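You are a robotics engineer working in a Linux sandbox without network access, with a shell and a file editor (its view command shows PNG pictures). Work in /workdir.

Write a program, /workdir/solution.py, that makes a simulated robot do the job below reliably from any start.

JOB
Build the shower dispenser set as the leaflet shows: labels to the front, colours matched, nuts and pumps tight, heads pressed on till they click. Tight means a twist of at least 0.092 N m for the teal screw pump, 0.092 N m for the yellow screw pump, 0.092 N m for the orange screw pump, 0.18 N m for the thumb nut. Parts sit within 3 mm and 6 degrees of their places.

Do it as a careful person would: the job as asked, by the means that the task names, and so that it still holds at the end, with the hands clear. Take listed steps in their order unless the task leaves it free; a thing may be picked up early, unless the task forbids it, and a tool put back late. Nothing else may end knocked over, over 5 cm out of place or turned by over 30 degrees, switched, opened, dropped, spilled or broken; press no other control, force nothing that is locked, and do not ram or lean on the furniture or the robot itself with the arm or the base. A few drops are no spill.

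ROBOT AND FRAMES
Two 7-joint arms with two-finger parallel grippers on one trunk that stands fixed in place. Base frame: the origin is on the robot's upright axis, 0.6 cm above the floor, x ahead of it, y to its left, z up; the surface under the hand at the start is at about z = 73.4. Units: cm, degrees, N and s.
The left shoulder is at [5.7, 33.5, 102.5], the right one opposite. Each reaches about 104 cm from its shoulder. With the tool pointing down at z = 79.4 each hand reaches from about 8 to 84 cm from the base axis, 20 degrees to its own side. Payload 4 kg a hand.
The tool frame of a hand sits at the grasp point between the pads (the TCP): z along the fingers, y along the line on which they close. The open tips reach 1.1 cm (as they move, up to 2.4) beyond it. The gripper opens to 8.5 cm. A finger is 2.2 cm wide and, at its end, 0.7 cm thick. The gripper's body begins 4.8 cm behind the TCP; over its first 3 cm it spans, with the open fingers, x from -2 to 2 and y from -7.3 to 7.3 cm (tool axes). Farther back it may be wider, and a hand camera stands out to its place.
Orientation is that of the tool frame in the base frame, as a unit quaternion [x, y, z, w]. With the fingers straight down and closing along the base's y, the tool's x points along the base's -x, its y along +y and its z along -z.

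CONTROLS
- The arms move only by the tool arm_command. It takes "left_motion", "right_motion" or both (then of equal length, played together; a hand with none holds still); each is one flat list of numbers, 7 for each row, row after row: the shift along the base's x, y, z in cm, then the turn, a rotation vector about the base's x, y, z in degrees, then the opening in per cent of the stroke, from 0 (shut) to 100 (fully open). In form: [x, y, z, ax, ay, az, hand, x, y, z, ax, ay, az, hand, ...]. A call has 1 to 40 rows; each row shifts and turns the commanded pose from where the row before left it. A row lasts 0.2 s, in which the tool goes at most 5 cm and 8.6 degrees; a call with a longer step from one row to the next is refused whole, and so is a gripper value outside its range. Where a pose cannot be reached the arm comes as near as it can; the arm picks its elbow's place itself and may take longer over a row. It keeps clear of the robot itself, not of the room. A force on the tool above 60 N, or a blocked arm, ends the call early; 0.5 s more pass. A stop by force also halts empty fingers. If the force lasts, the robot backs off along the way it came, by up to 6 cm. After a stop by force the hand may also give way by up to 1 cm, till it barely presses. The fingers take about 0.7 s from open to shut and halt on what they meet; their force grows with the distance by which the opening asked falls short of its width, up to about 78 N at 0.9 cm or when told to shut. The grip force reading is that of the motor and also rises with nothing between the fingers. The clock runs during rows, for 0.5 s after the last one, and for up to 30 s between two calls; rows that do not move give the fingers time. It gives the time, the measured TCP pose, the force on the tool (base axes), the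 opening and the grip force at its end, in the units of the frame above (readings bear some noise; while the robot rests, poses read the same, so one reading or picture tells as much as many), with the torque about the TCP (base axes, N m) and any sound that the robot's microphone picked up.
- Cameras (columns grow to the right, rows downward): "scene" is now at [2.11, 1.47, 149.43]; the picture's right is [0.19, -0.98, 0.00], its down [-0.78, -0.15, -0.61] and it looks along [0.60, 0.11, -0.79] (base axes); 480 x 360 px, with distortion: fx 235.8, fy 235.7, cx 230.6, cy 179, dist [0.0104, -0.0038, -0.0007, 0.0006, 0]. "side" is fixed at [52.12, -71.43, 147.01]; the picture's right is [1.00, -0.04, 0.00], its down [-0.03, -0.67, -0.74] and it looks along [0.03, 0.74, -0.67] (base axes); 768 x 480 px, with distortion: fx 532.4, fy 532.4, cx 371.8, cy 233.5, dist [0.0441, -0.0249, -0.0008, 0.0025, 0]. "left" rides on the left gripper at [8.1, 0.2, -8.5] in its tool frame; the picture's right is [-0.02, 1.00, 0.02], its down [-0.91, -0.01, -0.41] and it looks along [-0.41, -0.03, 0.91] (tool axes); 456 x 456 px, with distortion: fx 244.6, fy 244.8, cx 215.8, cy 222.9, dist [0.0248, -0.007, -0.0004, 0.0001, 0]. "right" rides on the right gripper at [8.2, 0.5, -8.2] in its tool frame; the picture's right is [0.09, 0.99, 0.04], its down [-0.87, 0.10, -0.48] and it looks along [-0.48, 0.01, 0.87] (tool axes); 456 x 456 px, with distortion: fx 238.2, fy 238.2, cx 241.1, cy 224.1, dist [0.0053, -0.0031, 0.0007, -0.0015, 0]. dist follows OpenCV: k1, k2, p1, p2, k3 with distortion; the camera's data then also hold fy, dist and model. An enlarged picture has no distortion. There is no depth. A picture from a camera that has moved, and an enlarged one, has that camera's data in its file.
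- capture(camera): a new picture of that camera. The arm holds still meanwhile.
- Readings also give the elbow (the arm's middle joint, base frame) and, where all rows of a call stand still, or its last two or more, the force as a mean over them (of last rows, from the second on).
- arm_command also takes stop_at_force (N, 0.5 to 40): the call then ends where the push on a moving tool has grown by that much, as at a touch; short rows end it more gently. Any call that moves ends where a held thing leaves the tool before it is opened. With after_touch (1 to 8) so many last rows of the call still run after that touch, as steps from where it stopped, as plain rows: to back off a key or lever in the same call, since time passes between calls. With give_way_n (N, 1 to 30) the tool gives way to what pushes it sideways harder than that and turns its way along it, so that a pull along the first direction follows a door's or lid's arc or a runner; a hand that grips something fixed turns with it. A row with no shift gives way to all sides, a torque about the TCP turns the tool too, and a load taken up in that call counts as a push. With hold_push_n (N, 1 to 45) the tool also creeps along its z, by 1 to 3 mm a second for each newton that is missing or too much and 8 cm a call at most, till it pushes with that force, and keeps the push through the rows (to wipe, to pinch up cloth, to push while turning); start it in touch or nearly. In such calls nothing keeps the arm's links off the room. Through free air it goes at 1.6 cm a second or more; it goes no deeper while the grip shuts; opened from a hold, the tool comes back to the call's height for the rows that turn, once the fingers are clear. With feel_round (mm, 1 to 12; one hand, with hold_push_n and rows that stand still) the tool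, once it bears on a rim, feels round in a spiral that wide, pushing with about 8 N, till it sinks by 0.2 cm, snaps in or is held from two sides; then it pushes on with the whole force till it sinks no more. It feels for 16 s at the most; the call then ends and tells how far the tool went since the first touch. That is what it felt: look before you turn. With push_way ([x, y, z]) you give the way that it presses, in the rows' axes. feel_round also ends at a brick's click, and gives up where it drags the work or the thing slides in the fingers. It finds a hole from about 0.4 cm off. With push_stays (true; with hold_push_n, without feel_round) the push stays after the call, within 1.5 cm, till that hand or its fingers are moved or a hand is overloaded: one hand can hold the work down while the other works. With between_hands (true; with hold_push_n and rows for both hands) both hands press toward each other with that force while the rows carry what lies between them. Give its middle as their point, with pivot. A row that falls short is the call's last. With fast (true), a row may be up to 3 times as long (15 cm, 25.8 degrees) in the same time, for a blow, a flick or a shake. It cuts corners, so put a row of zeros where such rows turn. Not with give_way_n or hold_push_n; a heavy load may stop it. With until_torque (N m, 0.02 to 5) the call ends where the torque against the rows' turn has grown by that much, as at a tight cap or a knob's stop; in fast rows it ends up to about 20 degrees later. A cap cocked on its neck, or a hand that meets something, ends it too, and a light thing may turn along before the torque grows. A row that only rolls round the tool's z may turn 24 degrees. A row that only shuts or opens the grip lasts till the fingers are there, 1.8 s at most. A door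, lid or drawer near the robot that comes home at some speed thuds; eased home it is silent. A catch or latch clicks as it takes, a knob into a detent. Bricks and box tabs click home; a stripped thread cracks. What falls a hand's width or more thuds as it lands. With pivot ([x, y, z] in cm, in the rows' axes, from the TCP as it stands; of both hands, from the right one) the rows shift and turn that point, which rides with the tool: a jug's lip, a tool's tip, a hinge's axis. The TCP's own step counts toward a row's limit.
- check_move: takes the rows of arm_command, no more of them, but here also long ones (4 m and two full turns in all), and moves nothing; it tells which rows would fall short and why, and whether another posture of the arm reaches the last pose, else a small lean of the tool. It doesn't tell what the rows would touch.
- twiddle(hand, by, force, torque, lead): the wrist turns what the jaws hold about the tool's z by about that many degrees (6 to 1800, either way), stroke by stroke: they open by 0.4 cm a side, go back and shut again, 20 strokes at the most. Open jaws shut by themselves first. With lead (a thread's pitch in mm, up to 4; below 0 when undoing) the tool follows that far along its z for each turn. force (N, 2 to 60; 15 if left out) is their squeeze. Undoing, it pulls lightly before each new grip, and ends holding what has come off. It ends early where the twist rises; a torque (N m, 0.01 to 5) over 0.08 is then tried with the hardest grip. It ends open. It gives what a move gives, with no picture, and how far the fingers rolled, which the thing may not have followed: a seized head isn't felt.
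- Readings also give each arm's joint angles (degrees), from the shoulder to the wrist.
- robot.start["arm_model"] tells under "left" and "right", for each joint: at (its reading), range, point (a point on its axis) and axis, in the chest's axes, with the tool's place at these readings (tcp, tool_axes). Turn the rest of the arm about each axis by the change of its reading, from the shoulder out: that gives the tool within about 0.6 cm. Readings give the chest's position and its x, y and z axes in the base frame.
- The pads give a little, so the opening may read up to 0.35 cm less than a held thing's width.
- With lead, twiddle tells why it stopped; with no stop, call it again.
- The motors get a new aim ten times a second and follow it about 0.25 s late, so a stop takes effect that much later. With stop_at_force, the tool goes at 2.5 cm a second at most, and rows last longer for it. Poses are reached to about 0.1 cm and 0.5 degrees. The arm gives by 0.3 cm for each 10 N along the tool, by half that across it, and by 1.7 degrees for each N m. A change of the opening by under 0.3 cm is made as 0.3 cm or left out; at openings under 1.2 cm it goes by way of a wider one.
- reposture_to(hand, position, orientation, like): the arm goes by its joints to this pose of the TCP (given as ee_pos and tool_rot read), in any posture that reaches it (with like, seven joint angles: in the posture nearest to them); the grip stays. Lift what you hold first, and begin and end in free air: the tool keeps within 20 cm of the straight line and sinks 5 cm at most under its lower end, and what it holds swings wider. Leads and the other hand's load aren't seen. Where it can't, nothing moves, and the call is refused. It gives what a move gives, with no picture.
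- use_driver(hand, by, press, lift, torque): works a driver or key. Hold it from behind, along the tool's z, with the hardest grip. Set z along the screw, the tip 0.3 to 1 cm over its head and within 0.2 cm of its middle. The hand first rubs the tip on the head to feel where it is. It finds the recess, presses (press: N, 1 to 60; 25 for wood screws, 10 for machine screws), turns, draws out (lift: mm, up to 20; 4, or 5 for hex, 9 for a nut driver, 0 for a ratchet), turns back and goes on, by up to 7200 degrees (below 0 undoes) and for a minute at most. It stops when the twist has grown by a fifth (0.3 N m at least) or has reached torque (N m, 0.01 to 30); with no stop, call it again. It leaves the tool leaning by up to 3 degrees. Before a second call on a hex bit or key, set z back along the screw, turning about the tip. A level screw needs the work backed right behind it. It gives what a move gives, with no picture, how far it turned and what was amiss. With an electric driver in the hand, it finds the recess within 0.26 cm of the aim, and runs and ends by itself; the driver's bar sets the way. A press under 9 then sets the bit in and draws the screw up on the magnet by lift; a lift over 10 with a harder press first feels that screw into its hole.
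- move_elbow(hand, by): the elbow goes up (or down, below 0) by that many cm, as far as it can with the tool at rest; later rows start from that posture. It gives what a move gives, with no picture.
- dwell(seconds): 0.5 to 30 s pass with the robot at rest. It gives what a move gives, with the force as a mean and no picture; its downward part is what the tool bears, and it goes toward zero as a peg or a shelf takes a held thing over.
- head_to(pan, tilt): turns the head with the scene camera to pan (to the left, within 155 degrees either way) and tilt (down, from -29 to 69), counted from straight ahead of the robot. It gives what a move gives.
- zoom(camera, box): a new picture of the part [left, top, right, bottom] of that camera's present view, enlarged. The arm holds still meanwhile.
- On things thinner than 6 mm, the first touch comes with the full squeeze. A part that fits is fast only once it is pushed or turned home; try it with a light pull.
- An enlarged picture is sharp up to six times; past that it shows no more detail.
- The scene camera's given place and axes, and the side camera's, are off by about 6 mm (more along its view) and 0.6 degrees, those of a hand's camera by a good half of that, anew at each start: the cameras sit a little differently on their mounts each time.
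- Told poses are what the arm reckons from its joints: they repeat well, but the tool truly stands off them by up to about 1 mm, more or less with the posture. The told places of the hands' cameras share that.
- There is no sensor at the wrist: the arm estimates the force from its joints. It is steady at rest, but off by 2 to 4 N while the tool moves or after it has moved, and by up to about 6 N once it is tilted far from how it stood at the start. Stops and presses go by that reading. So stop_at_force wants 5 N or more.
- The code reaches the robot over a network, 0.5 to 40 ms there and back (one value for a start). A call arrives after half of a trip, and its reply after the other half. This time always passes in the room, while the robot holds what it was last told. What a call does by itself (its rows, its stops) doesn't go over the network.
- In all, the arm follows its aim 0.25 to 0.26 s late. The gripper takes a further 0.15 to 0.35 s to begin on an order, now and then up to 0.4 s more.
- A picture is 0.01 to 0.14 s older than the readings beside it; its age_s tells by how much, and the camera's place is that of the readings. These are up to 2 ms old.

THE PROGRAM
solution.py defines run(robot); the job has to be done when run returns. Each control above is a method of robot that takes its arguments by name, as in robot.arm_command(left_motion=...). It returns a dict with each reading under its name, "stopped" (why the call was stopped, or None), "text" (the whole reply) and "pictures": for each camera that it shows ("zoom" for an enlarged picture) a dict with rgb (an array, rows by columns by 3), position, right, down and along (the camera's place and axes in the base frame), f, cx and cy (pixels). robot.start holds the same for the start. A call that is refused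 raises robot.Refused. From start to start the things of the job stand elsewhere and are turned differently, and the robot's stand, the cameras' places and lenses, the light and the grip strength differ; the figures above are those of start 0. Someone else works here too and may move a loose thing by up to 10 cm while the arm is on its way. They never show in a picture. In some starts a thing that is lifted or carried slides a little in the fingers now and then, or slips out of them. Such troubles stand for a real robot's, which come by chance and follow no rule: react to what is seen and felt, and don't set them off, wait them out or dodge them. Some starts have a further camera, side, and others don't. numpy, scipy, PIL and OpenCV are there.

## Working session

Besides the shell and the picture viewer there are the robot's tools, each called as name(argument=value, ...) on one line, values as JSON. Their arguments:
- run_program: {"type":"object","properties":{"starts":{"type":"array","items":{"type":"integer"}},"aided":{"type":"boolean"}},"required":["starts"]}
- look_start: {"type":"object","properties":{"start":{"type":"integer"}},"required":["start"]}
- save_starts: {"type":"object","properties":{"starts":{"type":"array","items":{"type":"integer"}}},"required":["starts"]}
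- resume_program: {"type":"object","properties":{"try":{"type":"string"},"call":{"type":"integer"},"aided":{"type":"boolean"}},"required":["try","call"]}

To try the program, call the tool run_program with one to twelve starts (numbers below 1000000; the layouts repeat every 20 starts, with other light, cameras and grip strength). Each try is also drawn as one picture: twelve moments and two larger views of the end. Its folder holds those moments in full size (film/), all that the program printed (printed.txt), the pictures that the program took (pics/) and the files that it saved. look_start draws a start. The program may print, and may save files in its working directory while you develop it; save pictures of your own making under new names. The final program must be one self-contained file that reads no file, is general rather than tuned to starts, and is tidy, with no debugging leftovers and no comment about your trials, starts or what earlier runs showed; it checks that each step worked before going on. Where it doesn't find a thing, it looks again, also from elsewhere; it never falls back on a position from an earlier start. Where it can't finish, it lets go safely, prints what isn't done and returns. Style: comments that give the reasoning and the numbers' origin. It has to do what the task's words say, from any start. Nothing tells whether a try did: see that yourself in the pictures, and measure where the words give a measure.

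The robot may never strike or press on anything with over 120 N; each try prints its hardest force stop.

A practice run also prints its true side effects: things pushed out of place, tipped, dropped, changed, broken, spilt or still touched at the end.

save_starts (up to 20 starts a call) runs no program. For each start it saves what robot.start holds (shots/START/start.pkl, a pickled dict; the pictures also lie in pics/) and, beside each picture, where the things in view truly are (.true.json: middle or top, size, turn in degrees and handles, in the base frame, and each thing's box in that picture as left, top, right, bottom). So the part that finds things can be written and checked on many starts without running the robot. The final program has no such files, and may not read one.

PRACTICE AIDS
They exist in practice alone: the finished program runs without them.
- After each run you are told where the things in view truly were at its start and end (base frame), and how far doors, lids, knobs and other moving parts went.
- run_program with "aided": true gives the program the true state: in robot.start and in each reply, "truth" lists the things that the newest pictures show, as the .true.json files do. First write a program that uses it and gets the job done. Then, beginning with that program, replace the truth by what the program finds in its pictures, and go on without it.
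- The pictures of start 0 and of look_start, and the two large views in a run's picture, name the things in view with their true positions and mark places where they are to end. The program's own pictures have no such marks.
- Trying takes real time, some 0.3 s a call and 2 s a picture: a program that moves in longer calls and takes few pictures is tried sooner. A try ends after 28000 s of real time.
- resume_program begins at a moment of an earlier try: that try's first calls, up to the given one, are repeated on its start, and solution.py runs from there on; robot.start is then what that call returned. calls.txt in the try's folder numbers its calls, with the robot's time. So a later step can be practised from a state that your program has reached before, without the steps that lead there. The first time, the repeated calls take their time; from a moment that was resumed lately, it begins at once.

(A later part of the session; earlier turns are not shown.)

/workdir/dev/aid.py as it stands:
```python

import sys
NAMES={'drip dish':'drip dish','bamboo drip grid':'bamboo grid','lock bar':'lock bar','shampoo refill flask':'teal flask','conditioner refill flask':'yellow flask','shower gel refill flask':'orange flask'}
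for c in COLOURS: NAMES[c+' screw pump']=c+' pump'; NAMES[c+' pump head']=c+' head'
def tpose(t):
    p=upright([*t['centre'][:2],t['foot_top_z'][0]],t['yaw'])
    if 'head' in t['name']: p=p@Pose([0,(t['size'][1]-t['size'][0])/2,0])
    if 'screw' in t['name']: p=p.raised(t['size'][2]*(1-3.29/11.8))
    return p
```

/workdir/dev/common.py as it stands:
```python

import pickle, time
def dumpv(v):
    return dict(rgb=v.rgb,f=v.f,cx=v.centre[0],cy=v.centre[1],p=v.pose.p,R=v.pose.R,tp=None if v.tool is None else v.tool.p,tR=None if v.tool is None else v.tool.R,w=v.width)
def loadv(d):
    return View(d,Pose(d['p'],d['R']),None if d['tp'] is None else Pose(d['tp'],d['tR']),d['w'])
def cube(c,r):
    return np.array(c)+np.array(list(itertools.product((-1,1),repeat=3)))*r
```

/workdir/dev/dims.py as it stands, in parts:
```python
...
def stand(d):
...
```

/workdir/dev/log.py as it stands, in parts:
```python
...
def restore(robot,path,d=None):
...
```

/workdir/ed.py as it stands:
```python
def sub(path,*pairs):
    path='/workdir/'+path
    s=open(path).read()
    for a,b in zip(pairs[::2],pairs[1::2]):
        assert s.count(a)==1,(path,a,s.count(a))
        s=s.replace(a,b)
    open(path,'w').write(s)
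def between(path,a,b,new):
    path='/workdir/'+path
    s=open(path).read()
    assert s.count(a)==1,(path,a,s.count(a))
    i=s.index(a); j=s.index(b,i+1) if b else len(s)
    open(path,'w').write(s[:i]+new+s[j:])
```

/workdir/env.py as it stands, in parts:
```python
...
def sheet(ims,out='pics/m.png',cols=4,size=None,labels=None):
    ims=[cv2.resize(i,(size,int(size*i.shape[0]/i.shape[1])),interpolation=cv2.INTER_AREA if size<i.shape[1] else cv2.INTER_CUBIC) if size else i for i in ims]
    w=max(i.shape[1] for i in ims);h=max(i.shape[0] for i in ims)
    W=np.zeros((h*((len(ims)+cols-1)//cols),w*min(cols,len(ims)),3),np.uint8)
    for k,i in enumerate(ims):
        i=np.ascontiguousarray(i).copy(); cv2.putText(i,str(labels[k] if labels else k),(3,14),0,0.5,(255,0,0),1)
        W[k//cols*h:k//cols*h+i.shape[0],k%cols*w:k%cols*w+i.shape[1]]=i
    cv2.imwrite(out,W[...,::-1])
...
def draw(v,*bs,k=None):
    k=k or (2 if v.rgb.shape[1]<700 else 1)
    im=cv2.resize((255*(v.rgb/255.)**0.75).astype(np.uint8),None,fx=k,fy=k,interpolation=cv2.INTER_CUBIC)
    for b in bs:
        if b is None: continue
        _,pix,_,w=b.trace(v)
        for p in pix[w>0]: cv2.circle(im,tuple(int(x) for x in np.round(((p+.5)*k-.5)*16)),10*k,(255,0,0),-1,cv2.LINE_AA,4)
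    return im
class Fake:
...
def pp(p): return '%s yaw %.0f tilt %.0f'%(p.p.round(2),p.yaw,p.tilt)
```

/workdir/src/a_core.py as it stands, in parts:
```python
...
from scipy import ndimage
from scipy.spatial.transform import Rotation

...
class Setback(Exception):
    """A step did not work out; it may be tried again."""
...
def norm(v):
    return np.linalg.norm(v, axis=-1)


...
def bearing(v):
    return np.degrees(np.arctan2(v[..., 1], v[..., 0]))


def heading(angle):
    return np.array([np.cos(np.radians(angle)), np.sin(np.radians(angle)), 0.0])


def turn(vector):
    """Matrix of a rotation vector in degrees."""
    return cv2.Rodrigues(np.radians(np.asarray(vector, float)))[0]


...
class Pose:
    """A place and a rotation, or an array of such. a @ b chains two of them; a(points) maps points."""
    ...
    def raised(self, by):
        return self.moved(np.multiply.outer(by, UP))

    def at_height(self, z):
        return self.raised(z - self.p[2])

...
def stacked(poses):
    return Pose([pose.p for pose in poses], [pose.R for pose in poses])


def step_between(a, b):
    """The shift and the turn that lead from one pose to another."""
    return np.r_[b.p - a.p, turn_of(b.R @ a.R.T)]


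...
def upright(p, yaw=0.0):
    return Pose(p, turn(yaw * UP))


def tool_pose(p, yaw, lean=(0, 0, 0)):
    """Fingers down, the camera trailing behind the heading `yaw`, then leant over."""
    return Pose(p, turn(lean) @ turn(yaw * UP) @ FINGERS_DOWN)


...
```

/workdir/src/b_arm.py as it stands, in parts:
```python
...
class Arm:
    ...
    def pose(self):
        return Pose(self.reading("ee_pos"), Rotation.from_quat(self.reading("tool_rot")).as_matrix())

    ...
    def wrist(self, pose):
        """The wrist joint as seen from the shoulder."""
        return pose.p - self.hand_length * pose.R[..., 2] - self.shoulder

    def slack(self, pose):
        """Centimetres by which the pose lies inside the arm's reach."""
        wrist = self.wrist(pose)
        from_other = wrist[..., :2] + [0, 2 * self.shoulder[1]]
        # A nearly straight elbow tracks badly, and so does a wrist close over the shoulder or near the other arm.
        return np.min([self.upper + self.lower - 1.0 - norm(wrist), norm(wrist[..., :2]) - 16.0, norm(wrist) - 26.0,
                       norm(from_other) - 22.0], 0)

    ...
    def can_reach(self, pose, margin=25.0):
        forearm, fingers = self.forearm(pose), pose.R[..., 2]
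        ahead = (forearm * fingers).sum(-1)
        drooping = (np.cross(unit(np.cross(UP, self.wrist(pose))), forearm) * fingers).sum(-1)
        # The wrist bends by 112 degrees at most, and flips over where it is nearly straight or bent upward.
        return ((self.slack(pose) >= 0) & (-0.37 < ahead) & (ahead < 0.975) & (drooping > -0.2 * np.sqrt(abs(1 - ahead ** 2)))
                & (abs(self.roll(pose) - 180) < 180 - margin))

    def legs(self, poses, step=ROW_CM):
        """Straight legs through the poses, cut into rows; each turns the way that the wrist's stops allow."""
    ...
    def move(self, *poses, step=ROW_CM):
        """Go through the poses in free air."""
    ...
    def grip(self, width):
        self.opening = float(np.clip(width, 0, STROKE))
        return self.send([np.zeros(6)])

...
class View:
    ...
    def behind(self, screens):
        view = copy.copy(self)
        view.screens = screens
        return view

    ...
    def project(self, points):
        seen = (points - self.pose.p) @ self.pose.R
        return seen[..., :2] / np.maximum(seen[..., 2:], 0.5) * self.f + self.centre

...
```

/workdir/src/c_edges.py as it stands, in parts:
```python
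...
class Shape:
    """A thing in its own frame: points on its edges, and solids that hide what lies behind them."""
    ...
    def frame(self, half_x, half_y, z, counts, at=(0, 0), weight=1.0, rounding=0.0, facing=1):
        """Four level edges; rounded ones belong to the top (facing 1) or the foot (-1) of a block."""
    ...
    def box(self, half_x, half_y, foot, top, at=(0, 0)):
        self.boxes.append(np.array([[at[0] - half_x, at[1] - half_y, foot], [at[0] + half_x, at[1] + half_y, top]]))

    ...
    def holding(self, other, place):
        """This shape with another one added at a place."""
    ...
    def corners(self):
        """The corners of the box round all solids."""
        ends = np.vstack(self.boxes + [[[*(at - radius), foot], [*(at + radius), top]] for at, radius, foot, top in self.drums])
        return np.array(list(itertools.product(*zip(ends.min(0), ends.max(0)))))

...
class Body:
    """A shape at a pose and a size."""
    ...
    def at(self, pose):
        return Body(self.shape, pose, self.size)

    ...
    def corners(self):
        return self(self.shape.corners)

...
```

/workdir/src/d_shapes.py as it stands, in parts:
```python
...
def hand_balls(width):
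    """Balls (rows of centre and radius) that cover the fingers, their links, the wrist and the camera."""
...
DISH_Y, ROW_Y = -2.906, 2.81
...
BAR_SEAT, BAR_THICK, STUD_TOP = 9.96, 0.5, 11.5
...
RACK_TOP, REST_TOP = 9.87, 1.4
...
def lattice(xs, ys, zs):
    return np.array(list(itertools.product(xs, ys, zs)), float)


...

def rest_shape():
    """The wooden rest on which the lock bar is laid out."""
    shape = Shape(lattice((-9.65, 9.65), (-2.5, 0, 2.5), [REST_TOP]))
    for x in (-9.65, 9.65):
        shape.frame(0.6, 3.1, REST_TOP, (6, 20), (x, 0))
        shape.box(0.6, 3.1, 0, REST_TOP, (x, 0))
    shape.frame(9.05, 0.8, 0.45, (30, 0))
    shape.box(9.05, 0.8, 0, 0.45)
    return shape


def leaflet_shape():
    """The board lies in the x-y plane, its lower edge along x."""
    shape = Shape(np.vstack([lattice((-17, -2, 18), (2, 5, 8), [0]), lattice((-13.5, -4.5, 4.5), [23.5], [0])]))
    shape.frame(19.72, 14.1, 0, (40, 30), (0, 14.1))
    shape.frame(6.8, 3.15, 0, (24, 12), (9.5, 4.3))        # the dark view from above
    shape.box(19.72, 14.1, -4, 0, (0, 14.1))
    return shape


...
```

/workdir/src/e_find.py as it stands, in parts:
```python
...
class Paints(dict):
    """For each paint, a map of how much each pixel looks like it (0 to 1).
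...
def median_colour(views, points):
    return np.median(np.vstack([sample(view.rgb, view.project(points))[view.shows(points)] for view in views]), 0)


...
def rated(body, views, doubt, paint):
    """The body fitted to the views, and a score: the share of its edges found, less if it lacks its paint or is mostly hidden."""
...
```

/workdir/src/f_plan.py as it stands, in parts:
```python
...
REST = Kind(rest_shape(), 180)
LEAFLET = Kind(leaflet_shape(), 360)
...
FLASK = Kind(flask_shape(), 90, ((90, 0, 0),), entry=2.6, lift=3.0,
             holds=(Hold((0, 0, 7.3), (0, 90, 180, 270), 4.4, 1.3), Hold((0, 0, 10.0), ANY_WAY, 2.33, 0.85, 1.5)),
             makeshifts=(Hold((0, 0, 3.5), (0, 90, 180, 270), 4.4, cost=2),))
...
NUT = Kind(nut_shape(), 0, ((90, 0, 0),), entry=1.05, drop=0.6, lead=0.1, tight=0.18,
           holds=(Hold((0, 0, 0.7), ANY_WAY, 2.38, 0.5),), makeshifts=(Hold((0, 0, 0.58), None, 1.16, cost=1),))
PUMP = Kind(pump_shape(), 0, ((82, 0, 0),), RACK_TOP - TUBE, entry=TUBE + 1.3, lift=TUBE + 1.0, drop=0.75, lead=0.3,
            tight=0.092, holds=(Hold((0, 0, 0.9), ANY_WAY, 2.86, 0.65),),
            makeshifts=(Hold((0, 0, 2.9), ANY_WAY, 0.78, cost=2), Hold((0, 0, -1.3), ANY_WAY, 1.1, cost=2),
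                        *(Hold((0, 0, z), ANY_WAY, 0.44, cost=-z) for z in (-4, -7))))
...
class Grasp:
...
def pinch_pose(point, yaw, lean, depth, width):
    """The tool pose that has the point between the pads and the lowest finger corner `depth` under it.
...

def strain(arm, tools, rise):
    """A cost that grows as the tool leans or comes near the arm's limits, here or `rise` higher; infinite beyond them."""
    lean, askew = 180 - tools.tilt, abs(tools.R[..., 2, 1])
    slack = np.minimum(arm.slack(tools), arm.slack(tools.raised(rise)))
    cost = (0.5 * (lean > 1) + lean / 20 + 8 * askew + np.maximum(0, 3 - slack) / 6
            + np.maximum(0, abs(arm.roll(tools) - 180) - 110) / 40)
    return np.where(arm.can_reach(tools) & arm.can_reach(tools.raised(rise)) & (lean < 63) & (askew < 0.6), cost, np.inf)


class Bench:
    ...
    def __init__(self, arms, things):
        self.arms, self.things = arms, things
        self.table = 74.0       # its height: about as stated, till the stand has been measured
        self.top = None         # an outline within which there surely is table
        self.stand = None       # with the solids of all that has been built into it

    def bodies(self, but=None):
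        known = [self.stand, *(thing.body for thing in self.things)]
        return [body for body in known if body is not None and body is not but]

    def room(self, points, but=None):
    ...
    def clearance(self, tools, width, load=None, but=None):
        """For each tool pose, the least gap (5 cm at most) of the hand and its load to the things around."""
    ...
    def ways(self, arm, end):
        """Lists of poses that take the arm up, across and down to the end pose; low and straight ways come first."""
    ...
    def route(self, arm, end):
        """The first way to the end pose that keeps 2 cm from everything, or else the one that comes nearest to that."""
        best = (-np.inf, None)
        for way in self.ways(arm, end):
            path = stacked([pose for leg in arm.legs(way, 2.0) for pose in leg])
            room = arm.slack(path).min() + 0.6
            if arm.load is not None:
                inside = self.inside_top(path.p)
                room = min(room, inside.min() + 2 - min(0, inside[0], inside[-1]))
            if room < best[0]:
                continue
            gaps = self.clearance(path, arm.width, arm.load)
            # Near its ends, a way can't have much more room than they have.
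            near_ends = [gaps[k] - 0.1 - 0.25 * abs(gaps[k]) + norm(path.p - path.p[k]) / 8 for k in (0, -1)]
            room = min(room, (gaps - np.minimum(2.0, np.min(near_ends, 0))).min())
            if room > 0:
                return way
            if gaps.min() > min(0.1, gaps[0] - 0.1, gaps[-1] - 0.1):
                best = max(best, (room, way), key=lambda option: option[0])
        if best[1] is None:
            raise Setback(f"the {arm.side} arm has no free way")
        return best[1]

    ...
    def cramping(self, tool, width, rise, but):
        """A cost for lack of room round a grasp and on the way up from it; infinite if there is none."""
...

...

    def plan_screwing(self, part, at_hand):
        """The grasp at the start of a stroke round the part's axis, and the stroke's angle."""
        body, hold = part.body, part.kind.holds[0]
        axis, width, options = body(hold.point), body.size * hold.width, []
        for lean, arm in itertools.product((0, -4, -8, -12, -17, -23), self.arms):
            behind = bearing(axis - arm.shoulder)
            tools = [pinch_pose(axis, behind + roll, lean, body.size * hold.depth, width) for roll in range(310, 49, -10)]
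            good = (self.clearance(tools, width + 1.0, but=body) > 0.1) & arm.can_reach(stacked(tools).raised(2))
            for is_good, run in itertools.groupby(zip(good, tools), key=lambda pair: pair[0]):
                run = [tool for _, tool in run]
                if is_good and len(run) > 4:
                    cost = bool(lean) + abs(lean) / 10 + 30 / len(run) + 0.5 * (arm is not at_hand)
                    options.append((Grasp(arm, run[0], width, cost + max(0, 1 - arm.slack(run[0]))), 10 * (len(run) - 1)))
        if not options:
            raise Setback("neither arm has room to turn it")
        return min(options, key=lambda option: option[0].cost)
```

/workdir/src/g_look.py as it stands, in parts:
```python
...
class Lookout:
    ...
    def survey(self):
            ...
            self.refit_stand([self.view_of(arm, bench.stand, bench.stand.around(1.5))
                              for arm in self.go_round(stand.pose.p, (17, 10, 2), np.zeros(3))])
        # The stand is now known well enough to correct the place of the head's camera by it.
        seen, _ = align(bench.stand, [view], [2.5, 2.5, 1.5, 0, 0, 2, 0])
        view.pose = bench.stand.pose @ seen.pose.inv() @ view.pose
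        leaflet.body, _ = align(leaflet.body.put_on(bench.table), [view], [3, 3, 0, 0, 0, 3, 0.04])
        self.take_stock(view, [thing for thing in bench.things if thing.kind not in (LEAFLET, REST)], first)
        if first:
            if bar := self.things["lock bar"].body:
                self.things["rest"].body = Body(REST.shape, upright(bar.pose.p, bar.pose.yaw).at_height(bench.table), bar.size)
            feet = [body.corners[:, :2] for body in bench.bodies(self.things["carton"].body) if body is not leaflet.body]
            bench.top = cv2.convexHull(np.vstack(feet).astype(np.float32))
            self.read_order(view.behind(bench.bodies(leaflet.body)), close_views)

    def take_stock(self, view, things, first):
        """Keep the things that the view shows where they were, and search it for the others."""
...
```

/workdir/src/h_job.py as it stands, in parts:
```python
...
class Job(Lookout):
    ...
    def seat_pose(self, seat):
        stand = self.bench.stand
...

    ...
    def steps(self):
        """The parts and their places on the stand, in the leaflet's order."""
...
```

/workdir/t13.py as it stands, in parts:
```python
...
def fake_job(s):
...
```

```bash
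cd /workdir && cat > t32.py <<'E'
from env import *
exec(open('dev/aid.py').read())
ims=[]
for f in sorted(glob.glob('runs/024*/state_ready.pkl')+glob.glob('runs/021*/state_ready.pkl')):
    d=os.path.dirname(f); job=restore(Fake(),f); b=job.bench
    V=loadv(pickle.load(open(sorted(glob.glob(d+'/over*.pkl'))[0],'rb')))
    V.paints=Paints(V.rgb, median_colour([V], lattice(range(45, 80, 2), range(-25, 50, 2), [b.table])))
    job.things['rest'].body=None; t=job.things['lock bar']; t.body=None; job.take_stock(V,[t],True); bar=t.body
    r0=Body(REST.shape, upright(bar.pose.p, bar.pose.yaw).at_height(b.table), bar.size)
    r,q=rated(r0,[V.behind([bar])],[1,1,0,0,0,20,0],'wood')
    print(d,pp(bar.pose),'%.2f'%q,step_between(r0.pose,r.pose))
    c=V.project(bar.pose.p).astype(int); im=draw(V.behind([bar]),r,k=1)[max(0,c[1]-120):c[1]+120,max(0,c[0]-140):c[0]+140]; ims.append(im)
sheet(ims,cols=4,size=400)
E
python t32.py
```

```text
runs/021_start1 [40.19 40.82 74.09] yaw 121 tilt 2 0.12 [ -1.342   0.393   0.      0.      0.    -24.443]
runs/021_start2 [34.19 21.8  75.56] yaw 86 tilt 2 0.04 [ 1.19   1.204  0.     0.     0.    -2.781]
runs/021_start32 [47.95 39.53 75.91] yaw 108 tilt 4 0.18 [-1.241  0.735  0.     0.     0.    -8.211]
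runs/021_start6 [45.81 45.51 74.82] yaw 116 tilt 5 0.18 [ -0.33    0.667   0.      0.      0.    -27.451]
runs/024_start100 [74.09 23.83 74.72] yaw 166 tilt 2 0.12 [-0.99  -0.125  0.     0.     0.     4.335]
runs/024_start104 [46.14 44.73 75.71] yaw 105 tilt 3 0.22 [ -0.38   -1.159   0.      0.      0.    -14.841]
runs/024_start105 [58.12 35.75 75.86] yaw 113 tilt 4 0.29 [ -0.212   0.191   0.      0.      0.    -13.319]
runs/024_start107 [39.85 28.38 75.1 ] yaw 71 tilt 1 0.48 [-0.613 -0.081  0.     0.     0.    18.569]
runs/024_start110 [45.7  25.1  74.89] yaw 123 tilt 2 0.17 [-0.714 -1.136  0.     0.     0.    -9.102]
runs/024_start113 [47.01 39.86 76.05] yaw 108 tilt 3 0.06 [-0.307  1.438  0.     0.     0.    -7.307]
runs/024_start117 [51.68 43.56 76.22] yaw 106 tilt 4 0.39 [  0.179  -1.094   0.      0.      0.    -21.42 ]
runs/024_start118 [46.74 45.93 75.16] yaw 79 tilt 0 0.07 [-0.478 -1.347  0.     0.     0.    -4.288]
```

View /workdir/pics/m.png

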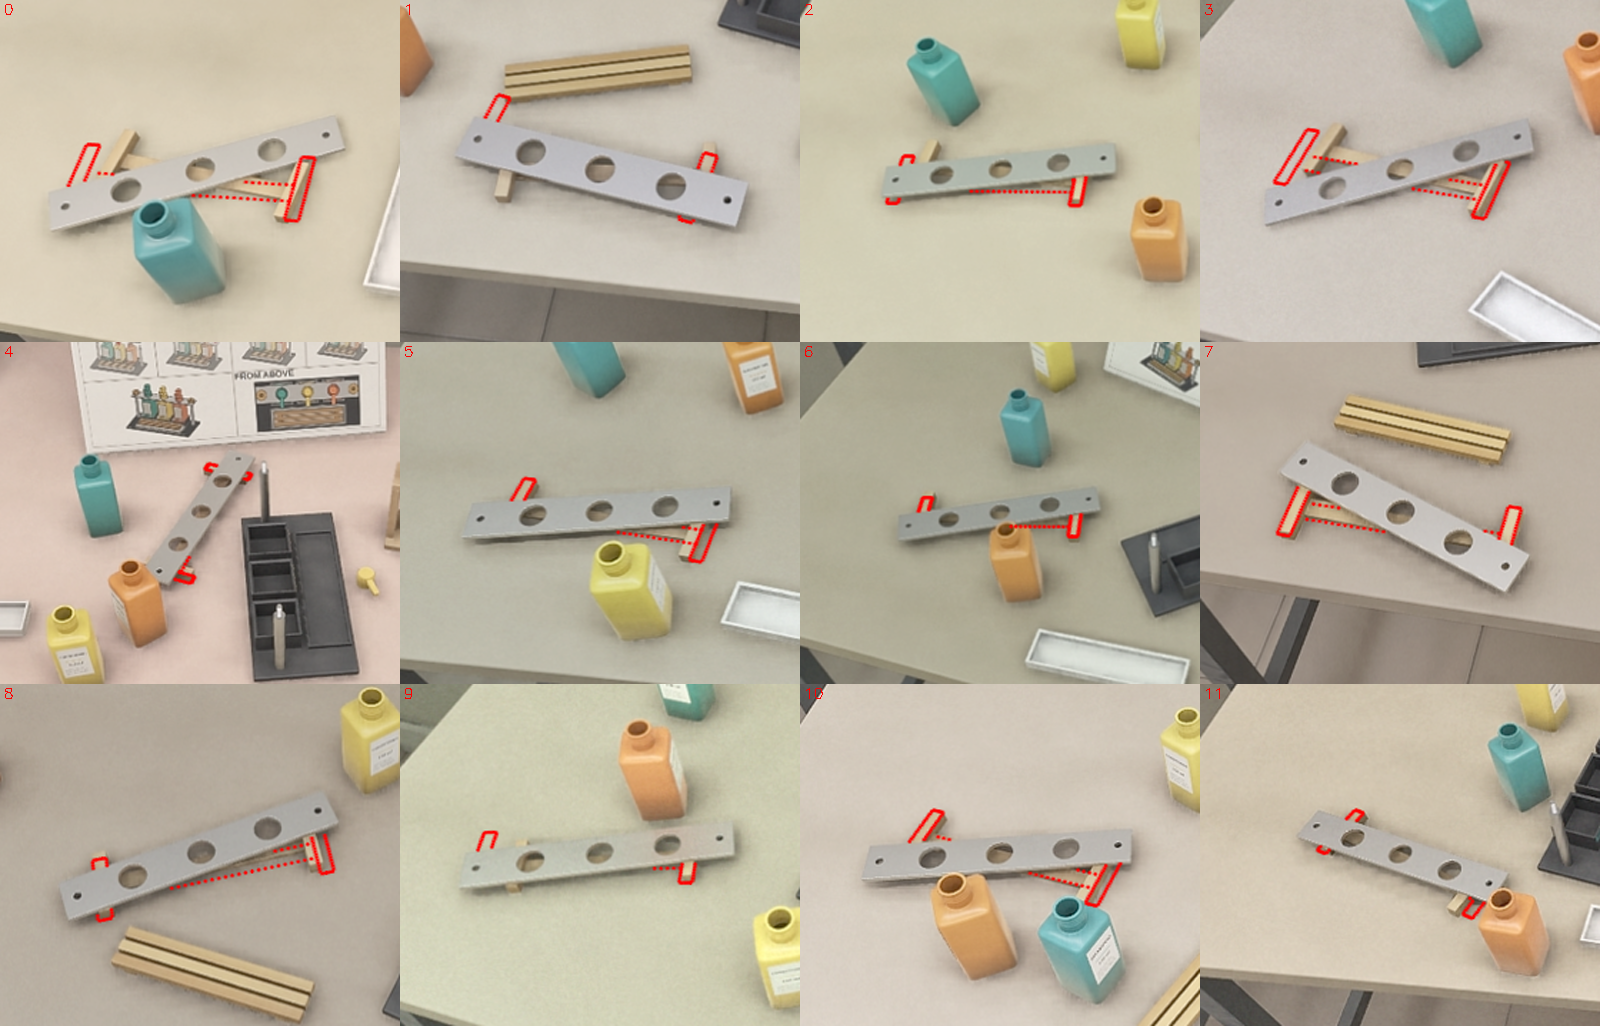

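```bash
cd /workdir && python - <<'E'
import json,glob
for s in range(20):
    T=[]
    for f in glob.glob(f'shots/{s}/pics/*.true.json'):
        x=json.load(open(f)); T+=x if isinstance(x,list) else [v for v in x.values() if isinstance(v,list) and v and isinstance(v[0],dict)][0]
    T={t['name']:t for t in T}
    if s==0: print(list(T))
    st=[t for n,t in T.items() if 'stand' in n][0]; k=st['size'][0]/25.14
    for n,t in T.items():
        if 'rest' in n or n=='lock bar': print(s,n,t['centre'],[round(x/k,2) for x in t['size']],t['yaw'],end=' ; ')
    print()
E
```

```text
['dispenser stand', 'shampoo refill flask', 'conditioner refill flask', 'shower gel refill flask', 'lock bar', 'drip dish', 'bamboo drip grid', 'thumb nut', 'teal screw pump', 'yellow screw pump', 'orange screw pump', 'teal pump head', 'yellow pump head', 'orange pump head', 'lock bar rest']
0 lock bar [74.1, 23.7, 75.1] [24.62, 3.92, 0.52] 166.0 ; 0 lock bar rest [73.9, 24.0, 74.1] [19.68, 6.18, 1.44] 170.0 ; 
1 lock bar [40.3, 41.0, 74.3] [24.57, 3.89, 0.47] -59.0 ; 
2 lock bar [34.1, 21.9, 76.1] [24.54, 3.91, 0.5] 86.0 ; 2 lock bar rest [34.5, 21.4, 75.1] [17.93, 5.61, 1.5] 98.0 ; 
3 lock bar [50.8, 23.1, 76.3] [24.54, 3.88, 0.5] -94.0 ; 
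4 lock bar [46.6, 44.5, 76.0] [24.58, 3.86, 0.47] -76.0 ; 
5 lock bar [58.2, 35.7, 75.9] [24.53, 3.87, 0.51] 112.0 ; 
6 lock bar [46.0, 45.8, 74.8] [24.56, 3.88, 0.49] -63.0 ; 
7 lock bar [39.7, 28.3, 75.4] [24.62, 3.83, 0.52] 71.0 ; 7 lock bar rest [39.3, 28.2, 74.5] [20.59, 6.41, 1.45] -92.0 ; 
8 lock bar [38.5, 37.2, 76.6] [24.63, 3.85, 0.51] 78.0 ; 
9 lock bar [40.9, 7.2, 75.6] [24.58, 3.85, 0.47] -107.0 ; 
10 lock bar [46.0, 25.1, 75.0] [24.52, 3.9, 0.51] 123.0 ; 10 lock bar rest [45.8, 24.6, 74.0] [19.6, 6.16, 1.44] -66.0 ; 
11 lock bar [36.8, 30.3, 75.6] [24.54, 3.89, 0.5] -94.0 ; 
12 lock bar [48.2, 39.5, 76.2] [24.52, 3.83, 0.52] 108.0 ; 
13 lock bar [47.2, 40.0, 76.2] [24.49, 3.82, 0.47] -71.0 ; 13 lock bar rest [47.1, 39.7, 75.3] [16.76, 5.21, 1.21] -76.0 ; 
14 lock bar [48.8, 32.8, 75.7] [24.58, 3.86, 0.47] -73.0 ; 
15 lock bar [42.4, 55.6, 74.7] [24.64, 3.91, 0.5] 105.0 ; 15 lock bar rest [42.9, 55.3, 73.8] [20.43, 6.41, 1.4] -82.0 ; 
16 lock bar [51.0, 28.3, 76.2] [24.53, 3.85, 0.51] -116.0 ; 
17 lock bar [51.4, 43.6, 76.4] [24.58, 3.85, 0.47] -74.0 ; 
18 lock bar [47.1, 46.0, 75.6] [24.57, 3.9, 0.48] 79.0 ; 
19 lock bar [46.0, 44.6, 75.5] [24.48, 3.89, 0.47] -108.0 ; 
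```

```bash
cd /workdir && python - <<'E'
from ed import *
between('src/d_shapes.py','def rest_shape():','def leaflet_shape','''def rest_shape():
    """The wooden rest on which the lock bar is laid out."""
    shape = Shape(lattice((-8.9, 8.9), (-2.3, 0, 2.3), [REST_TOP]))
    for x in (-8.9, 8.9):
        shape.frame(0.6, 2.97, REST_TOP, (6, 20), (x, 0))
        shape.box(0.6, 2.97, 0, REST_TOP, (x, 0))
    shape.frame(8.3, 0.75, 0.42, (30, 0))
    shape.box(8.3, 0.75, 0, 0.42)
    return shape


''')
sub('t32.py',', bar.size)',')','[1,1,0,0,0,20,0]','[1,1,0,0,0,28,0.07]')
E
python t32.py
```

```text
runs/021_start1 [40.19 40.82 74.09] yaw 121 tilt 2 0.48 [ -0.281  -0.868   0.      0.      0.    -33.441]
runs/021_start2 [34.19 21.8  75.56] yaw 86 tilt 2 0.12 [-0.549 -0.553  0.     0.     0.     9.814]
runs/021_start32 [47.95 39.53 75.91] yaw 108 tilt 4 0.16 [  0.294   0.124   0.      0.      0.    -28.948]
runs/021_start6 [45.81 45.51 74.82] yaw 116 tilt 5 0.56 [  0.743  -0.288   0.      0.      0.    -31.279]
runs/024_start100 [74.09 23.83 74.72] yaw 166 tilt 2 0.15 [-0.357 -0.119  0.     0.     0.     4.888]
runs/024_start104 [46.14 44.73 75.71] yaw 105 tilt 3 0.10 [ -1.084   0.291   0.      0.      0.    -22.383]
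runs/024_start105 [58.12 35.75 75.86] yaw 113 tilt 4 0.19 [  0.805   0.986   0.      0.      0.    -12.68 ]
runs/024_start107 [39.85 28.38 75.1 ] yaw 71 tilt 1 0.41 [-0.974 -0.134  0.     0.     0.    19.799]
runs/024_start110 [45.7  25.1  74.89] yaw 123 tilt 2 0.32 [-0.829 -0.814  0.     0.     0.    -8.458]
runs/024_start113 [47.01 39.86 76.05] yaw 108 tilt 3 0.16 [-0.797 -0.503  0.     0.     0.    -4.739]
runs/024_start117 [51.68 43.56 76.22] yaw 106 tilt 4 0.44 [  0.007  -0.438   0.      0.      0.    -23.121]
runs/024_start118 [46.74 45.93 75.16] yaw 79 tilt 0 0.12 [-0.055 -0.319  0.     0.     0.    -6.419]
```

View /workdir/pics/m.png

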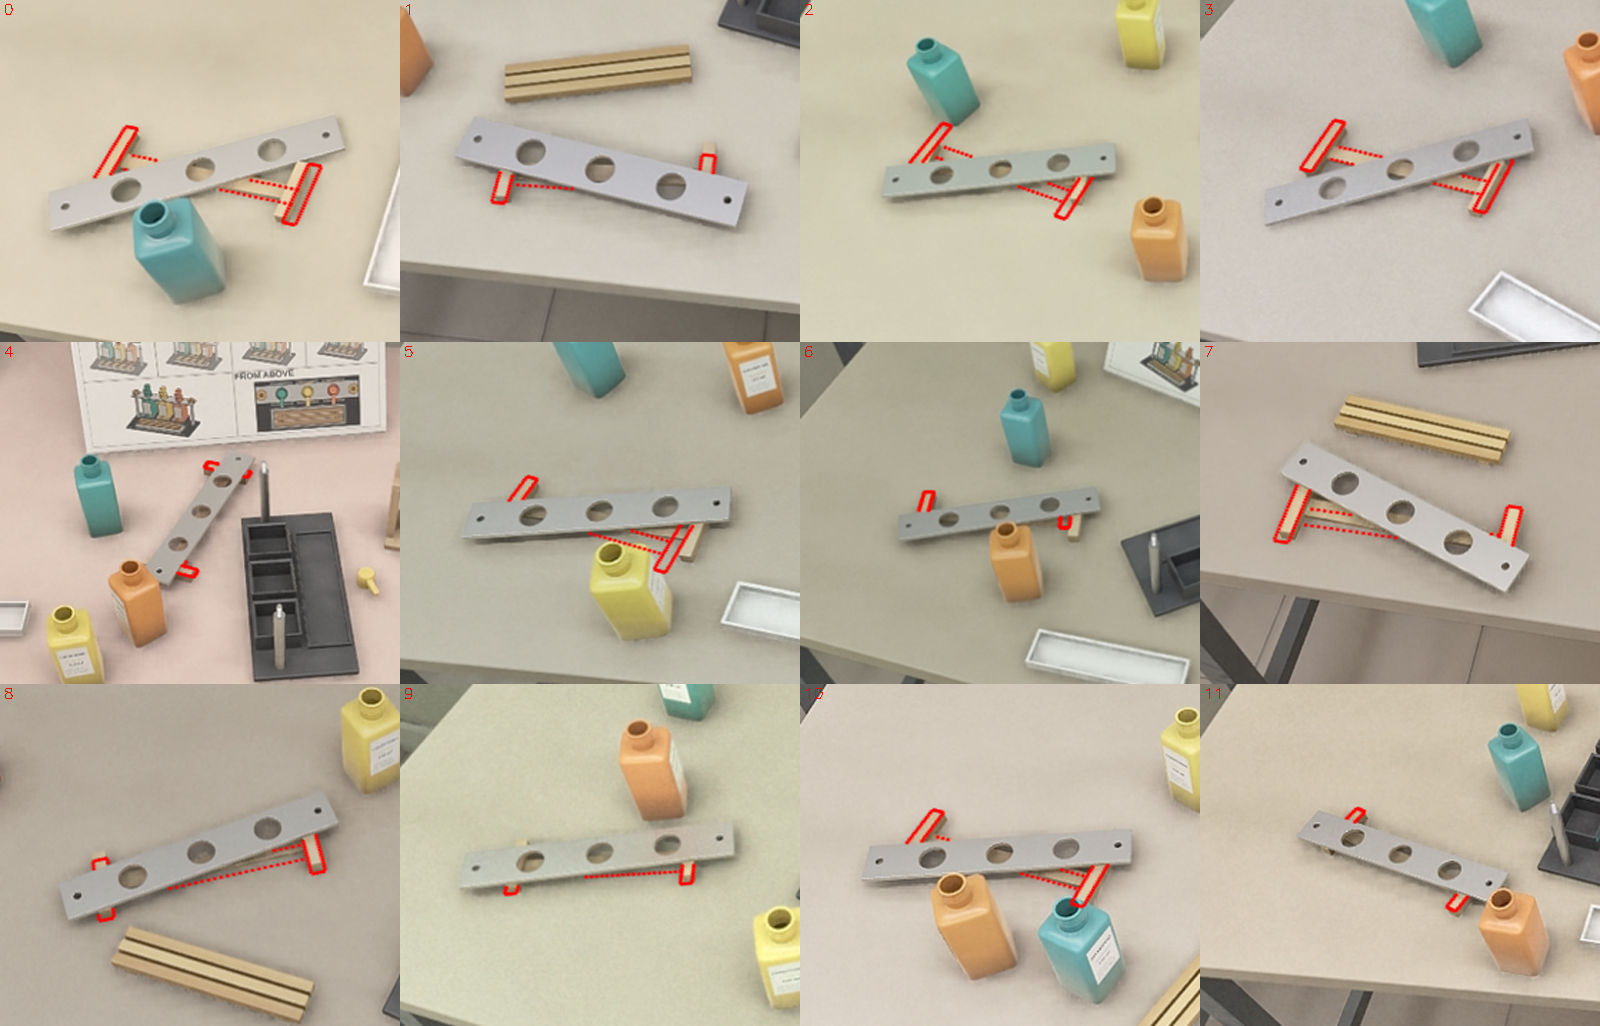

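```bash
cd /workdir && python - <<'E'
from ed import *
sub('src/a_core.py','from scipy.spatial.transform import Rotation','from scipy.spatial.distance import cdist\nfrom scipy.spatial.transform import Rotation')
sub('src/f_plan.py','''def strain(arm, tools, rise):''','''def arm_balls(arm, tool, width):
    """Balls (rows of centre and radius) that cover the forearm and the hand, but for its finger tips."""
    hand = hand_balls(round(width, 1))
    hand = hand[hand[:, 3] > 0.5]
    forearm = arm.shoulder + arm.wrist(tool) - np.outer(np.linspace(0, arm.lower, 6), arm.forearm(tool))
    return np.column_stack([np.vstack([tool(hand[:, :3]), forearm]), np.r_[hand[:, 3], [6.0] * 6]])


def gap_between(balls, others):
    return (cdist(balls[:, :3], others[:, :3]) - balls[:, 3:] - others[:, 3]).min()


def strain(arm, tools, rise):''')
sub('src/g_look.py','''            if bar := self.things["lock bar"].body:
                self.things["rest"].body = Body(REST.shape, upright(bar.pose.p, bar.pose.yaw).at_height(bench.table), bar.size)
''','''            if bar := self.things["lock bar"].body:
                rest = Body(REST.shape, upright(bar.pose.p, bar.pose.yaw).at_height(bench.table))
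                self.things["rest"].body, _ = rated(rest, [view.behind(bench.bodies())], [1, 1, 0, 0, 0, 32, 0.07], "wood")
''')
E
cat > dev/x5.py <<'E'
def run(robot):
    job=Job(robot); L,R=job.arms; rng=np.random.default_rng(0)
    R.move(tool_pose([44,-35,112],180)); L.move(tool_pose([50,10,105],180)); L.grip(3.2); R.grip(2.4)
    shown=0
    for yaw in (90,180,30,270):
        L.move(tool_pose([50,10,105],yaw)); theirs=arm_balls(L,L.pose,L.width); n=0; out=[]
        while n<14:
            t=pinch_pose(L.pose.p+rng.uniform(9,18)*heading(rng.uniform(150,390)),rng.uniform(0,360),rng.uniform(-55,55),0.5,2.4)
            g=gap_between(arm_balls(R,t,2.4),theirs)
            if not R.can_reach(t) or not -3<g<7: continue
            path=list(R.legs([t]))[0]
            gs=np.array([gap_between(arm_balls(R,p,2.4),theirs) for p in path])
            if len(path)>40 or gs.min()<g-0.1: continue
            n+=1
            r=robot.check_move(right_motion=[float(x) for a,b in zip(path,path[1:]) for x in (*step_between(a,b),28)])
            out.append((round(g,1),len(path)-1,r['text'].replace('\n',' ')[:150 if shown<6 else 110])); shown+=1
        for o in sorted(out): print(yaw,*o)
E
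./mk x5
```

```text
(no output)
```

run_program(starts=[6])

```text
start 6: the program ran to its end; ended at 33 s after 64 calls; force stops 0; side effects: none; picture: runs/025_start6/film.png
truly, at the start (base frame, cm): dispenser stand middle [48.2, 9.2, 79.6], turned -91.0 degrees; shampoo refill flask middle [62.4, 47.1, 79.3], turned 63.0 degrees; conditioner refill flask middle [63.9, 13.9, 79.3], turned 169.0 degrees; shower gel refill flask middle [56.7, 28.7, 79.3], turned 43.0 degrees; lock bar middle [46.0, 45.8, 74.8], turned -63.0 degrees; drip dish middle [32.2, 24.7, 74.4], turned 70.0 degrees; bamboo drip grid middle [29.5, -6.5, 74.4], turned 76.0 degrees; thumb nut middle [37.5, -4.8, 74.3], turned -99.0 degrees; thumb nut middle [37.9, -15.4, 74.3], turned -92.0 degrees; teal screw pump middle [57.5, -24.3, 81.2], turned -46.0 degrees; yellow screw pump middle [58.6, -11.6, 81.2], turned -32.0 degrees; orange screw pump middle [58.1, -18.0, 81.2], turned 59.0 degrees; teal pump head middle [43.3, -29.0, 74.6], turned -140.0 degrees; yellow pump head middle [49.9, -9.9, 74.6], turned -109.0 degrees; orange pump head middle [47.6, -18.0, 74.6], turned -49.0 degrees; pump rack middle [58.1, -18.0, 78.8], turned -95.0 degrees
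truly, at the end (base frame, cm): dispenser stand middle [48.2, 9.2, 79.6], turned -91.0 degrees; shampoo refill flask middle [62.4, 47.1, 79.3], turned 63.0 degrees; conditioner refill flask middle [63.9, 13.9, 79.3], turned 169.0 degrees; shower gel refill flask middle [56.7, 28.7, 79.3], turned 43.0 degrees; lock bar middle [46.0, 45.8, 74.8], turned -63.0 degrees; drip dish middle [32.2, 24.7, 74.4], turned 70.0 degrees; bamboo drip grid middle [29.5, -6.5, 74.4], turned 76.0 degrees; thumb nut middle [37.5, -4.8, 74.3], turned -99.0 degrees; thumb nut middle [37.9, -15.4, 74.3], turned -92.0 degrees; teal screw pump middle [57.5, -24.3, 81.2], turned -46.0 degrees; yellow screw pump middle [58.6, -11.6, 81.2], turned -32.0 degrees; orange screw pump middle [58.1, -18.0, 81.2], turned 59.0 degrees; teal pump head middle [43.3, -29.0, 74.6], turned -140.0 degrees; yellow pump head middle [49.9, -9.9, 74.6], turned -109.0 degrees; orange pump head middle [47.6, -18.0, 74.6], turned -49.0 degrees; leaflet middle [79.2, 11.8, 86.8], turned -97.0 degrees
90 -2.6 21 every row is in reach
90 -2.3 10 every row is in reach
90 -2.0 22 every row is in reach
90 -1.2 21 every row is in reach
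90 -1.1 11 every row is in reach
90 -1.1 14 every row is in reach
90 -1.1 22 every row is in reach
90 -0.7 13 every row is in reach
90 -0.4 8 every row is in reach
90 0.0 10 every row is in reach
90 0.4 10 every row is in reach
90 1.8 19 every row is in reach
90 3.1 20 every row is in reach
90 5.4 15 every row is in reach
180 -2.9 11 right hand would fall short: row 11 (row 11: the arm would meet the other arm; short by 3.3 cm and 1.0 degrees
180 -2.1 8 every row is in reach
180 -1.7 23 every row is in reach
180 -1.3 24 every row is in reach
180 -0.6 11 every row is in reach
180 0.8 7 every row is in reach
180 1.3 8 every row is in reach
180 1.5 7 every row is in reach
180 2.1 10 every row is in reach
180 2.4 23 every row is in reach
180 3.0 26 every row is in reach
180 4.7 17 every row is in reach
180 5.3 15 every row is in reach
180 5.7 7 every row is in reach
30 -2.9 7 every row is in reach
30 -2.5 10 every row is in reach
30 -1.9 13 every row is in reach
30 -1.7 8 every row is in reach
30 -0.1 8 every row is in reach
30 -0.0 9 every row is in reach
30 -0.0 12 every row is in reach
30 0.6 10 every row is in reach
30 1.2 8 every row is in reach
30 1.8 26 every row is in reach
30 1.9 8 every row is in reach
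30 5.1 20 every row is in reach
30 5.8 7 every row is in reach
30 6.7 17 every row is in reach
270 -1.3 8 every row is in reach
270 -1.0 14 every row is in reach
270 -0.9 10 every row is in reach
270 -0.9 23 every row is in reach
270 -0.6 11 every row is in reach
270 -0.2 21 every row is in reach
270 0.0 17 every row is in reach
270 0.1 8 every row is in reach
270 0.6 14 every row is in reach
270 1.1 15 every row is in reach
270 3.8 22 every row is in reach
270 4.3 22 every row is in reach
270 4.7 23 every row is in reach
270 4.8 21 every row is in reach
```

```bash
cd /workdir && python - <<'E'
from ed import *
between('src/f_plan.py','    def plan_screwing(self, part, at_hand):',None,'''    def braces(self, arm, axis):
        """Grasps with which the arm can hold the stand still: on a neck, a nut or a pump well away from this axis."""
        for x, width in self.knobs.items():
            point, width = self.stand((x, ROW_Y, BAR_SEAT + BAR_THICK + 0.8)), self.stand.size * width
            tools = stacked([pinch_pose(point, yaw, lean, 0.5, width) for yaw in range(0, 360, 20) for lean in range(-60, 61, 12)])
            costs = strain(arm, tools, 5)
            for k in np.flatnonzero(np.isfinite(costs) & (norm(point - axis) > 9)):
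                cost = costs[k] + self.cramping(tools[k], width + 1.2, 4, None)
                if np.isfinite(cost):
                    yield Grasp(arm, tools[k], width, cost / 4 + 10 / norm(point - axis))

    def plan_screwing(self, part, at_hand):
        """The grasp at the start of a stroke round the part's axis, the stroke's angle, and the other hand's brace."""
        body, hold = part.body, part.kind.holds[0]
        axis, width, best, least = body(hold.point), body.size * hold.width, None, np.inf
        braces = {arm: sorted(self.braces(self.other(arm), axis), key=lambda brace: brace.cost) for arm in self.arms}
        for lean, arm in itertools.product((0, -4, -8, -12, -17, -23), self.arms):
            behind = bearing(axis - arm.shoulder)
            tools = stacked([pinch_pose(axis, behind + roll, lean, body.size * hold.depth, width) for roll in range(310, 49, -10)])
            good = (self.clearance(tools, width + 1.0, but=body) > 0.1) & arm.can_reach(tools.raised(2))
            sweep = [arm_balls(arm, tool, width + 1.0) for tool in tools]
            for brace in braces[arm] * int(good.sum() > 4):
                cost = bool(lean) + abs(lean) / 10 + 0.5 * (arm is not at_hand) + brace.cost
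                if cost + 30 / good.sum() >= least:
                    break
                helper = np.vstack([arm_balls(brace.arm, brace.tool.raised(by), brace.width + 1.2) for by in (0, 4)])
                runs, count = ndimage.label(good & [gap_between(balls, helper) > 2 for balls in sweep])
                run = max((np.flatnonzero(runs == 1 + k) for k in range(count)), key=len, default=[])
                if len(run) > 4 and (cost := cost + 30 / len(run) + max(0, 1 - arm.slack(tools[run[0]]))) < least:
                    best, least = (Grasp(arm, tools[run[0]], width), 10 * (len(run) - 1), brace), cost
        if best is None:
            raise Setback("the arms have no room to turn it")
        return best
''')
sub('src/f_plan.py','''        self.stand = None       # with the solids of all that has been built into it
''','''        self.stand = None       # with the solids of all that has been built into it
        self.knobs = {}         # the widths of the round things that stand out over the bar, by their x on the stand

    def other(self, arm):
        return self.arms[arm is self.arms[0]]
''','''            gaps = self.clearance(path, arm.width, arm.load)
''','''            gaps = np.minimum(self.clearance(path, arm.width, arm.load),
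                              [gap_between(arm_balls(arm, pose, arm.width), in_the_way) for pose in path])
''','''        best = (-np.inf, None)
        for way in self.ways(arm, end):''','''        best, other = (-np.inf, None), self.other(arm)
        in_the_way = arm_balls(other, other.pose, other.width)
        for way in self.ways(arm, end):''')
E
cat > t33.py <<'E'
from t13 import *
rng=np.random.default_rng(1)
for s in map(int,sys.argv[1].split(',')):
    job=fake_job(s%20); b=job.bench; out=[]; t0=time.time()
    T=[]
    for f in glob.glob(f'shots/{s%20}/pics/*.true.json'):
        x=json.load(open(f)); T+=x if isinstance(x,list) else [v for v in x.values() if isinstance(v,list) and v and isinstance(v[0],dict)][0]
    if s>=20:
        b.stand=b.stand.at(upright([rng.choice([44,56,68]),rng.choice([-8,8,25]),b.table],rng.uniform(0,360))); job.things['rack'].body=None
    job.things['leaflet'].body=Body(LEAFLET.shape, upright([max(72,b.stand.corners[:,0].max()+3),12,b.table], -90) @ Pose(R=turn((59, 0, 0))), 1.07)
    for name,place in job.steps():
        part=job.things[name]; kind=part.kind
        part.body=Body(kind.shape,job.seat_pose(Pose(place)),b.stand.size)
        if s>=20:
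            for t in b.things:
                if t is not part and t.kind is not LEAFLET: t.body=None
        if kind.lead:
            try:
                g,st,br=b.plan_screwing(part,None)
                out.append('%s%d/%.0f+%.0f/%.0f'%(g.arm.side[0],st,180-g.tool.tilt,norm(br.tool.p-g.tool.p),180-br.tool.tilt))
            except Setback: out.append('NO')
        if kind in(FLASK,NUT,PUMP): b.knobs[place[0]]=kind.holds[-1].width
        b.stand=Body(b.stand.shape.holding(kind.shape,np.array(place)),b.stand.pose,b.stand.size); b.things.remove(part)
    print(s,b.stand.pose.p[:2].round(),'%.0f'%b.stand.pose.yaw,' '.join(out),'%.0fs'%(time.time()-t0),flush=True)
E
(python t33.py $(seq -s, 0 19) > /tmp/a.txt 2>&1 &  python t33.py $(seq -s, 20 43) > /tmp/b.txt 2>&1; wait); cat /tmp/a.txt /tmp/b.txt
```

```text
0 [64. 10.] 15 r260/0+17/12 l150/4+22/12 r260/0+17/60 l260/0+12/36 l230/0+17/12 4s
1 [49.  5.] 8 r260/0+18/12 l260/0+23/12 r260/0+18/12 l250/0+12/24 r260/0+18/12 5s
2 [55.  2.] 82 r260/0+17/12 l260/0+22/0 r260/0+17/12 r260/0+12/36 l260/0+17/12 6s
3 [58. -5.] -64 l260/0+18/12 r260/0+22/0 l260/0+18/12 r260/0+12/36 r260/0+18/12 5s
4 [61. 13.] 163 l140/8+18/36 l260/0+23/24 l260/0+18/24 l260/0+13/36 l260/0+18/36 4s
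5 [59.  7.] 123 r260/0+17/12 l260/0+22/0 r260/0+17/12 l260/0+12/48 l260/0+17/12 5s
6 [48.  9.] -91 l260/0+18/0 r260/0+23/0 l260/0+18/0 r260/0+12/36 r260/0+18/0 5s
7 [66. 22.] -71 l260/0+17/36 l260/0+21/60 l260/0+17/36 l260/0+12/60 l260/0+17/60 3s
8 [50. 13.] 16 r260/0+17/12 l260/0+22/12 r260/0+17/12 l250/0+11/24 l260/0+17/12 5s
9 [57. -5.] -93 l260/0+18/0 r260/0+24/0 l260/0+18/0 l260/0+13/36 r260/0+18/0 5s
10 [45. -1.] -15 l260/0+17/12 r260/0+21/0 l260/0+17/12 l250/0+11/24 r260/0+17/12 6s
11 [51. 13.] -93 l260/0+18/12 r260/0+22/0 l260/0+18/12 l260/0+13/48 r260/0+18/12 5s
12 [62.  8.] -93 l260/0+17/12 r260/0+21/0 l260/0+17/12 l260/0+12/48 r260/0+17/12 4s
13 [50.  5.] -101 l260/0+18/0 r260/0+24/0 l260/0+18/0 r260/0+13/36 r260/0+18/0 6s
14 [47.  5.] -99 l260/0+18/0 r260/0+23/0 l260/0+18/0 r260/0+13/36 r260/0+18/0 6s
15 [52. 21.] -70 l260/0+17/12 r260/0+22/0 l260/0+17/12 l260/0+12/48 l250/0+17/36 4s
16 [54.  0.] 7 r260/0+17/12 l260/0+22/12 r260/0+17/12 l240/0+12/24 r240/0+17/12 6s
17 [62.  4.] 179 l90/12+18/24 r260/0+23/24 l250/0+18/12 l260/0+13/36 r260/0+19/48 5s
18 [61. 23.] -7 l260/0+18/60 l260/0+24/36 l260/0+18/60 l260/0+13/36 l260/0+18/24 4s
19 [59. 14.] 87 r260/0+18/0 l260/0+23/0 r260/0+18/0 r260/0+13/36 l260/0+18/0 5s
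20 [56.  8.] -18 l260/0+17/24 l260/0+22/24 l260/0+17/36 r230/0+11/24 l260/0+17/24 4s
21 [44. -8.] -18 l260/0+18/0 r260/0+23/0 l260/0+18/0 l260/0+12/24 r260/0+18/12 5s
22 [44. -8.] 152 r260/0+17/12 l260/0+22/0 r240/0+17/0 l230/0+12/24 l260/0+17/12 5s
23 [44. 25.] 147 r260/0+18/12 l260/0+22/0 r260/0+18/12 l260/0+12/48 l260/0+18/12 4s
24 [56.  8.] 10 r260/0+18/12 l260/0+23/12 r260/0+19/24 l260/0+12/24 l260/0+18/12 4s
25 [68. 25.] -166 l100/12+17/36 l90/0+16/60 l260/0+17/24 l260/0+12/36 r80/23+17/24 3s
26 [68. -8.] -76 l260/0+18/12 r260/0+23/0 l120/8+18/12 r260/0+12/36 r260/0+18/0 3s
27 [44. -8.] 163 r260/0+17/12 l260/0+21/0 r260/0+17/12 l240/0+11/24 l260/0+17/12 5s
28 [68. -8.] 145 r140/8+17/12 l260/0+22/12 r260/0+17/12 r230/0+11/24 l260/0+17/36 3s
29 [68. -8.] 94 r260/0+18/0 l260/0+24/0 r260/0+18/0 r260/0+13/36 l260/0+18/0 4s
30 [44. 25.] 101 r260/0+17/12 l260/0+21/0 r260/0+17/12 r260/0+12/48 l260/0+17/12 4s
31 [56.  8.] -7 r260/0+18/36 l260/0+23/24 l260/0+18/36 r230/0+12/24 l260/0+18/24 5s
32 [68. 25.] -99 l260/0+17/36 l230/0+20/60 l260/0+17/36 l260/0+12/48 l110/0+16/60 3s
33 [44.  8.] 100 r260/0+18/0 l260/0+24/0 r260/0+18/0 l260/0+13/36 l260/0+18/0 5s
34 [68. -8.] -11 l260/0+18/48 r80/23+23/24 l260/0+18/48 r260/0+13/36 r120/17+19/24 4s
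35 [56.  8.] 42 r260/0+17/12 l260/0+22/0 r260/0+17/12 l220/0+11/24 l230/0+17/0 5s
36 [56.  8.] -80 l260/0+17/12 r260/0+22/0 l260/0+17/12 r260/0+12/36 r260/0+17/12 4s
37 [56.  8.] -30 l260/0+19/12 l260/0+23/36 l260/0+19/24 l260/0+13/36 l260/0+18/36 5s
38 [56. -8.] -170 r260/0+18/24 r260/0+23/12 r260/0+19/24 l240/0+12/24 r260/0+18/24 4s
39 [68.  8.] 22 r260/0+18/12 l110/12+23/12 r260/0+18/36 l260/0+13/36 l260/0+18/12 4s
40 [56.  8.] -53 l260/0+17/12 r260/0+21/0 l260/0+17/12 l260/0+11/36 r260/0+17/12 5s
41 [44.  8.] 94 r260/0+18/0 l260/0+23/0 r260/0+18/0 r260/0+13/36 l260/0+18/0 5s
42 [56. 25.] -177 l260/0+18/24 r260/0+22/24 l260/0+18/24 l240/0+12/24 l260/0+18/60 4s
43 [68.  8.] -89 l260/0+18/24 r120/8+22/0 l260/0+18/12 l260/0+13/48 r100/12+18/0 3s
```

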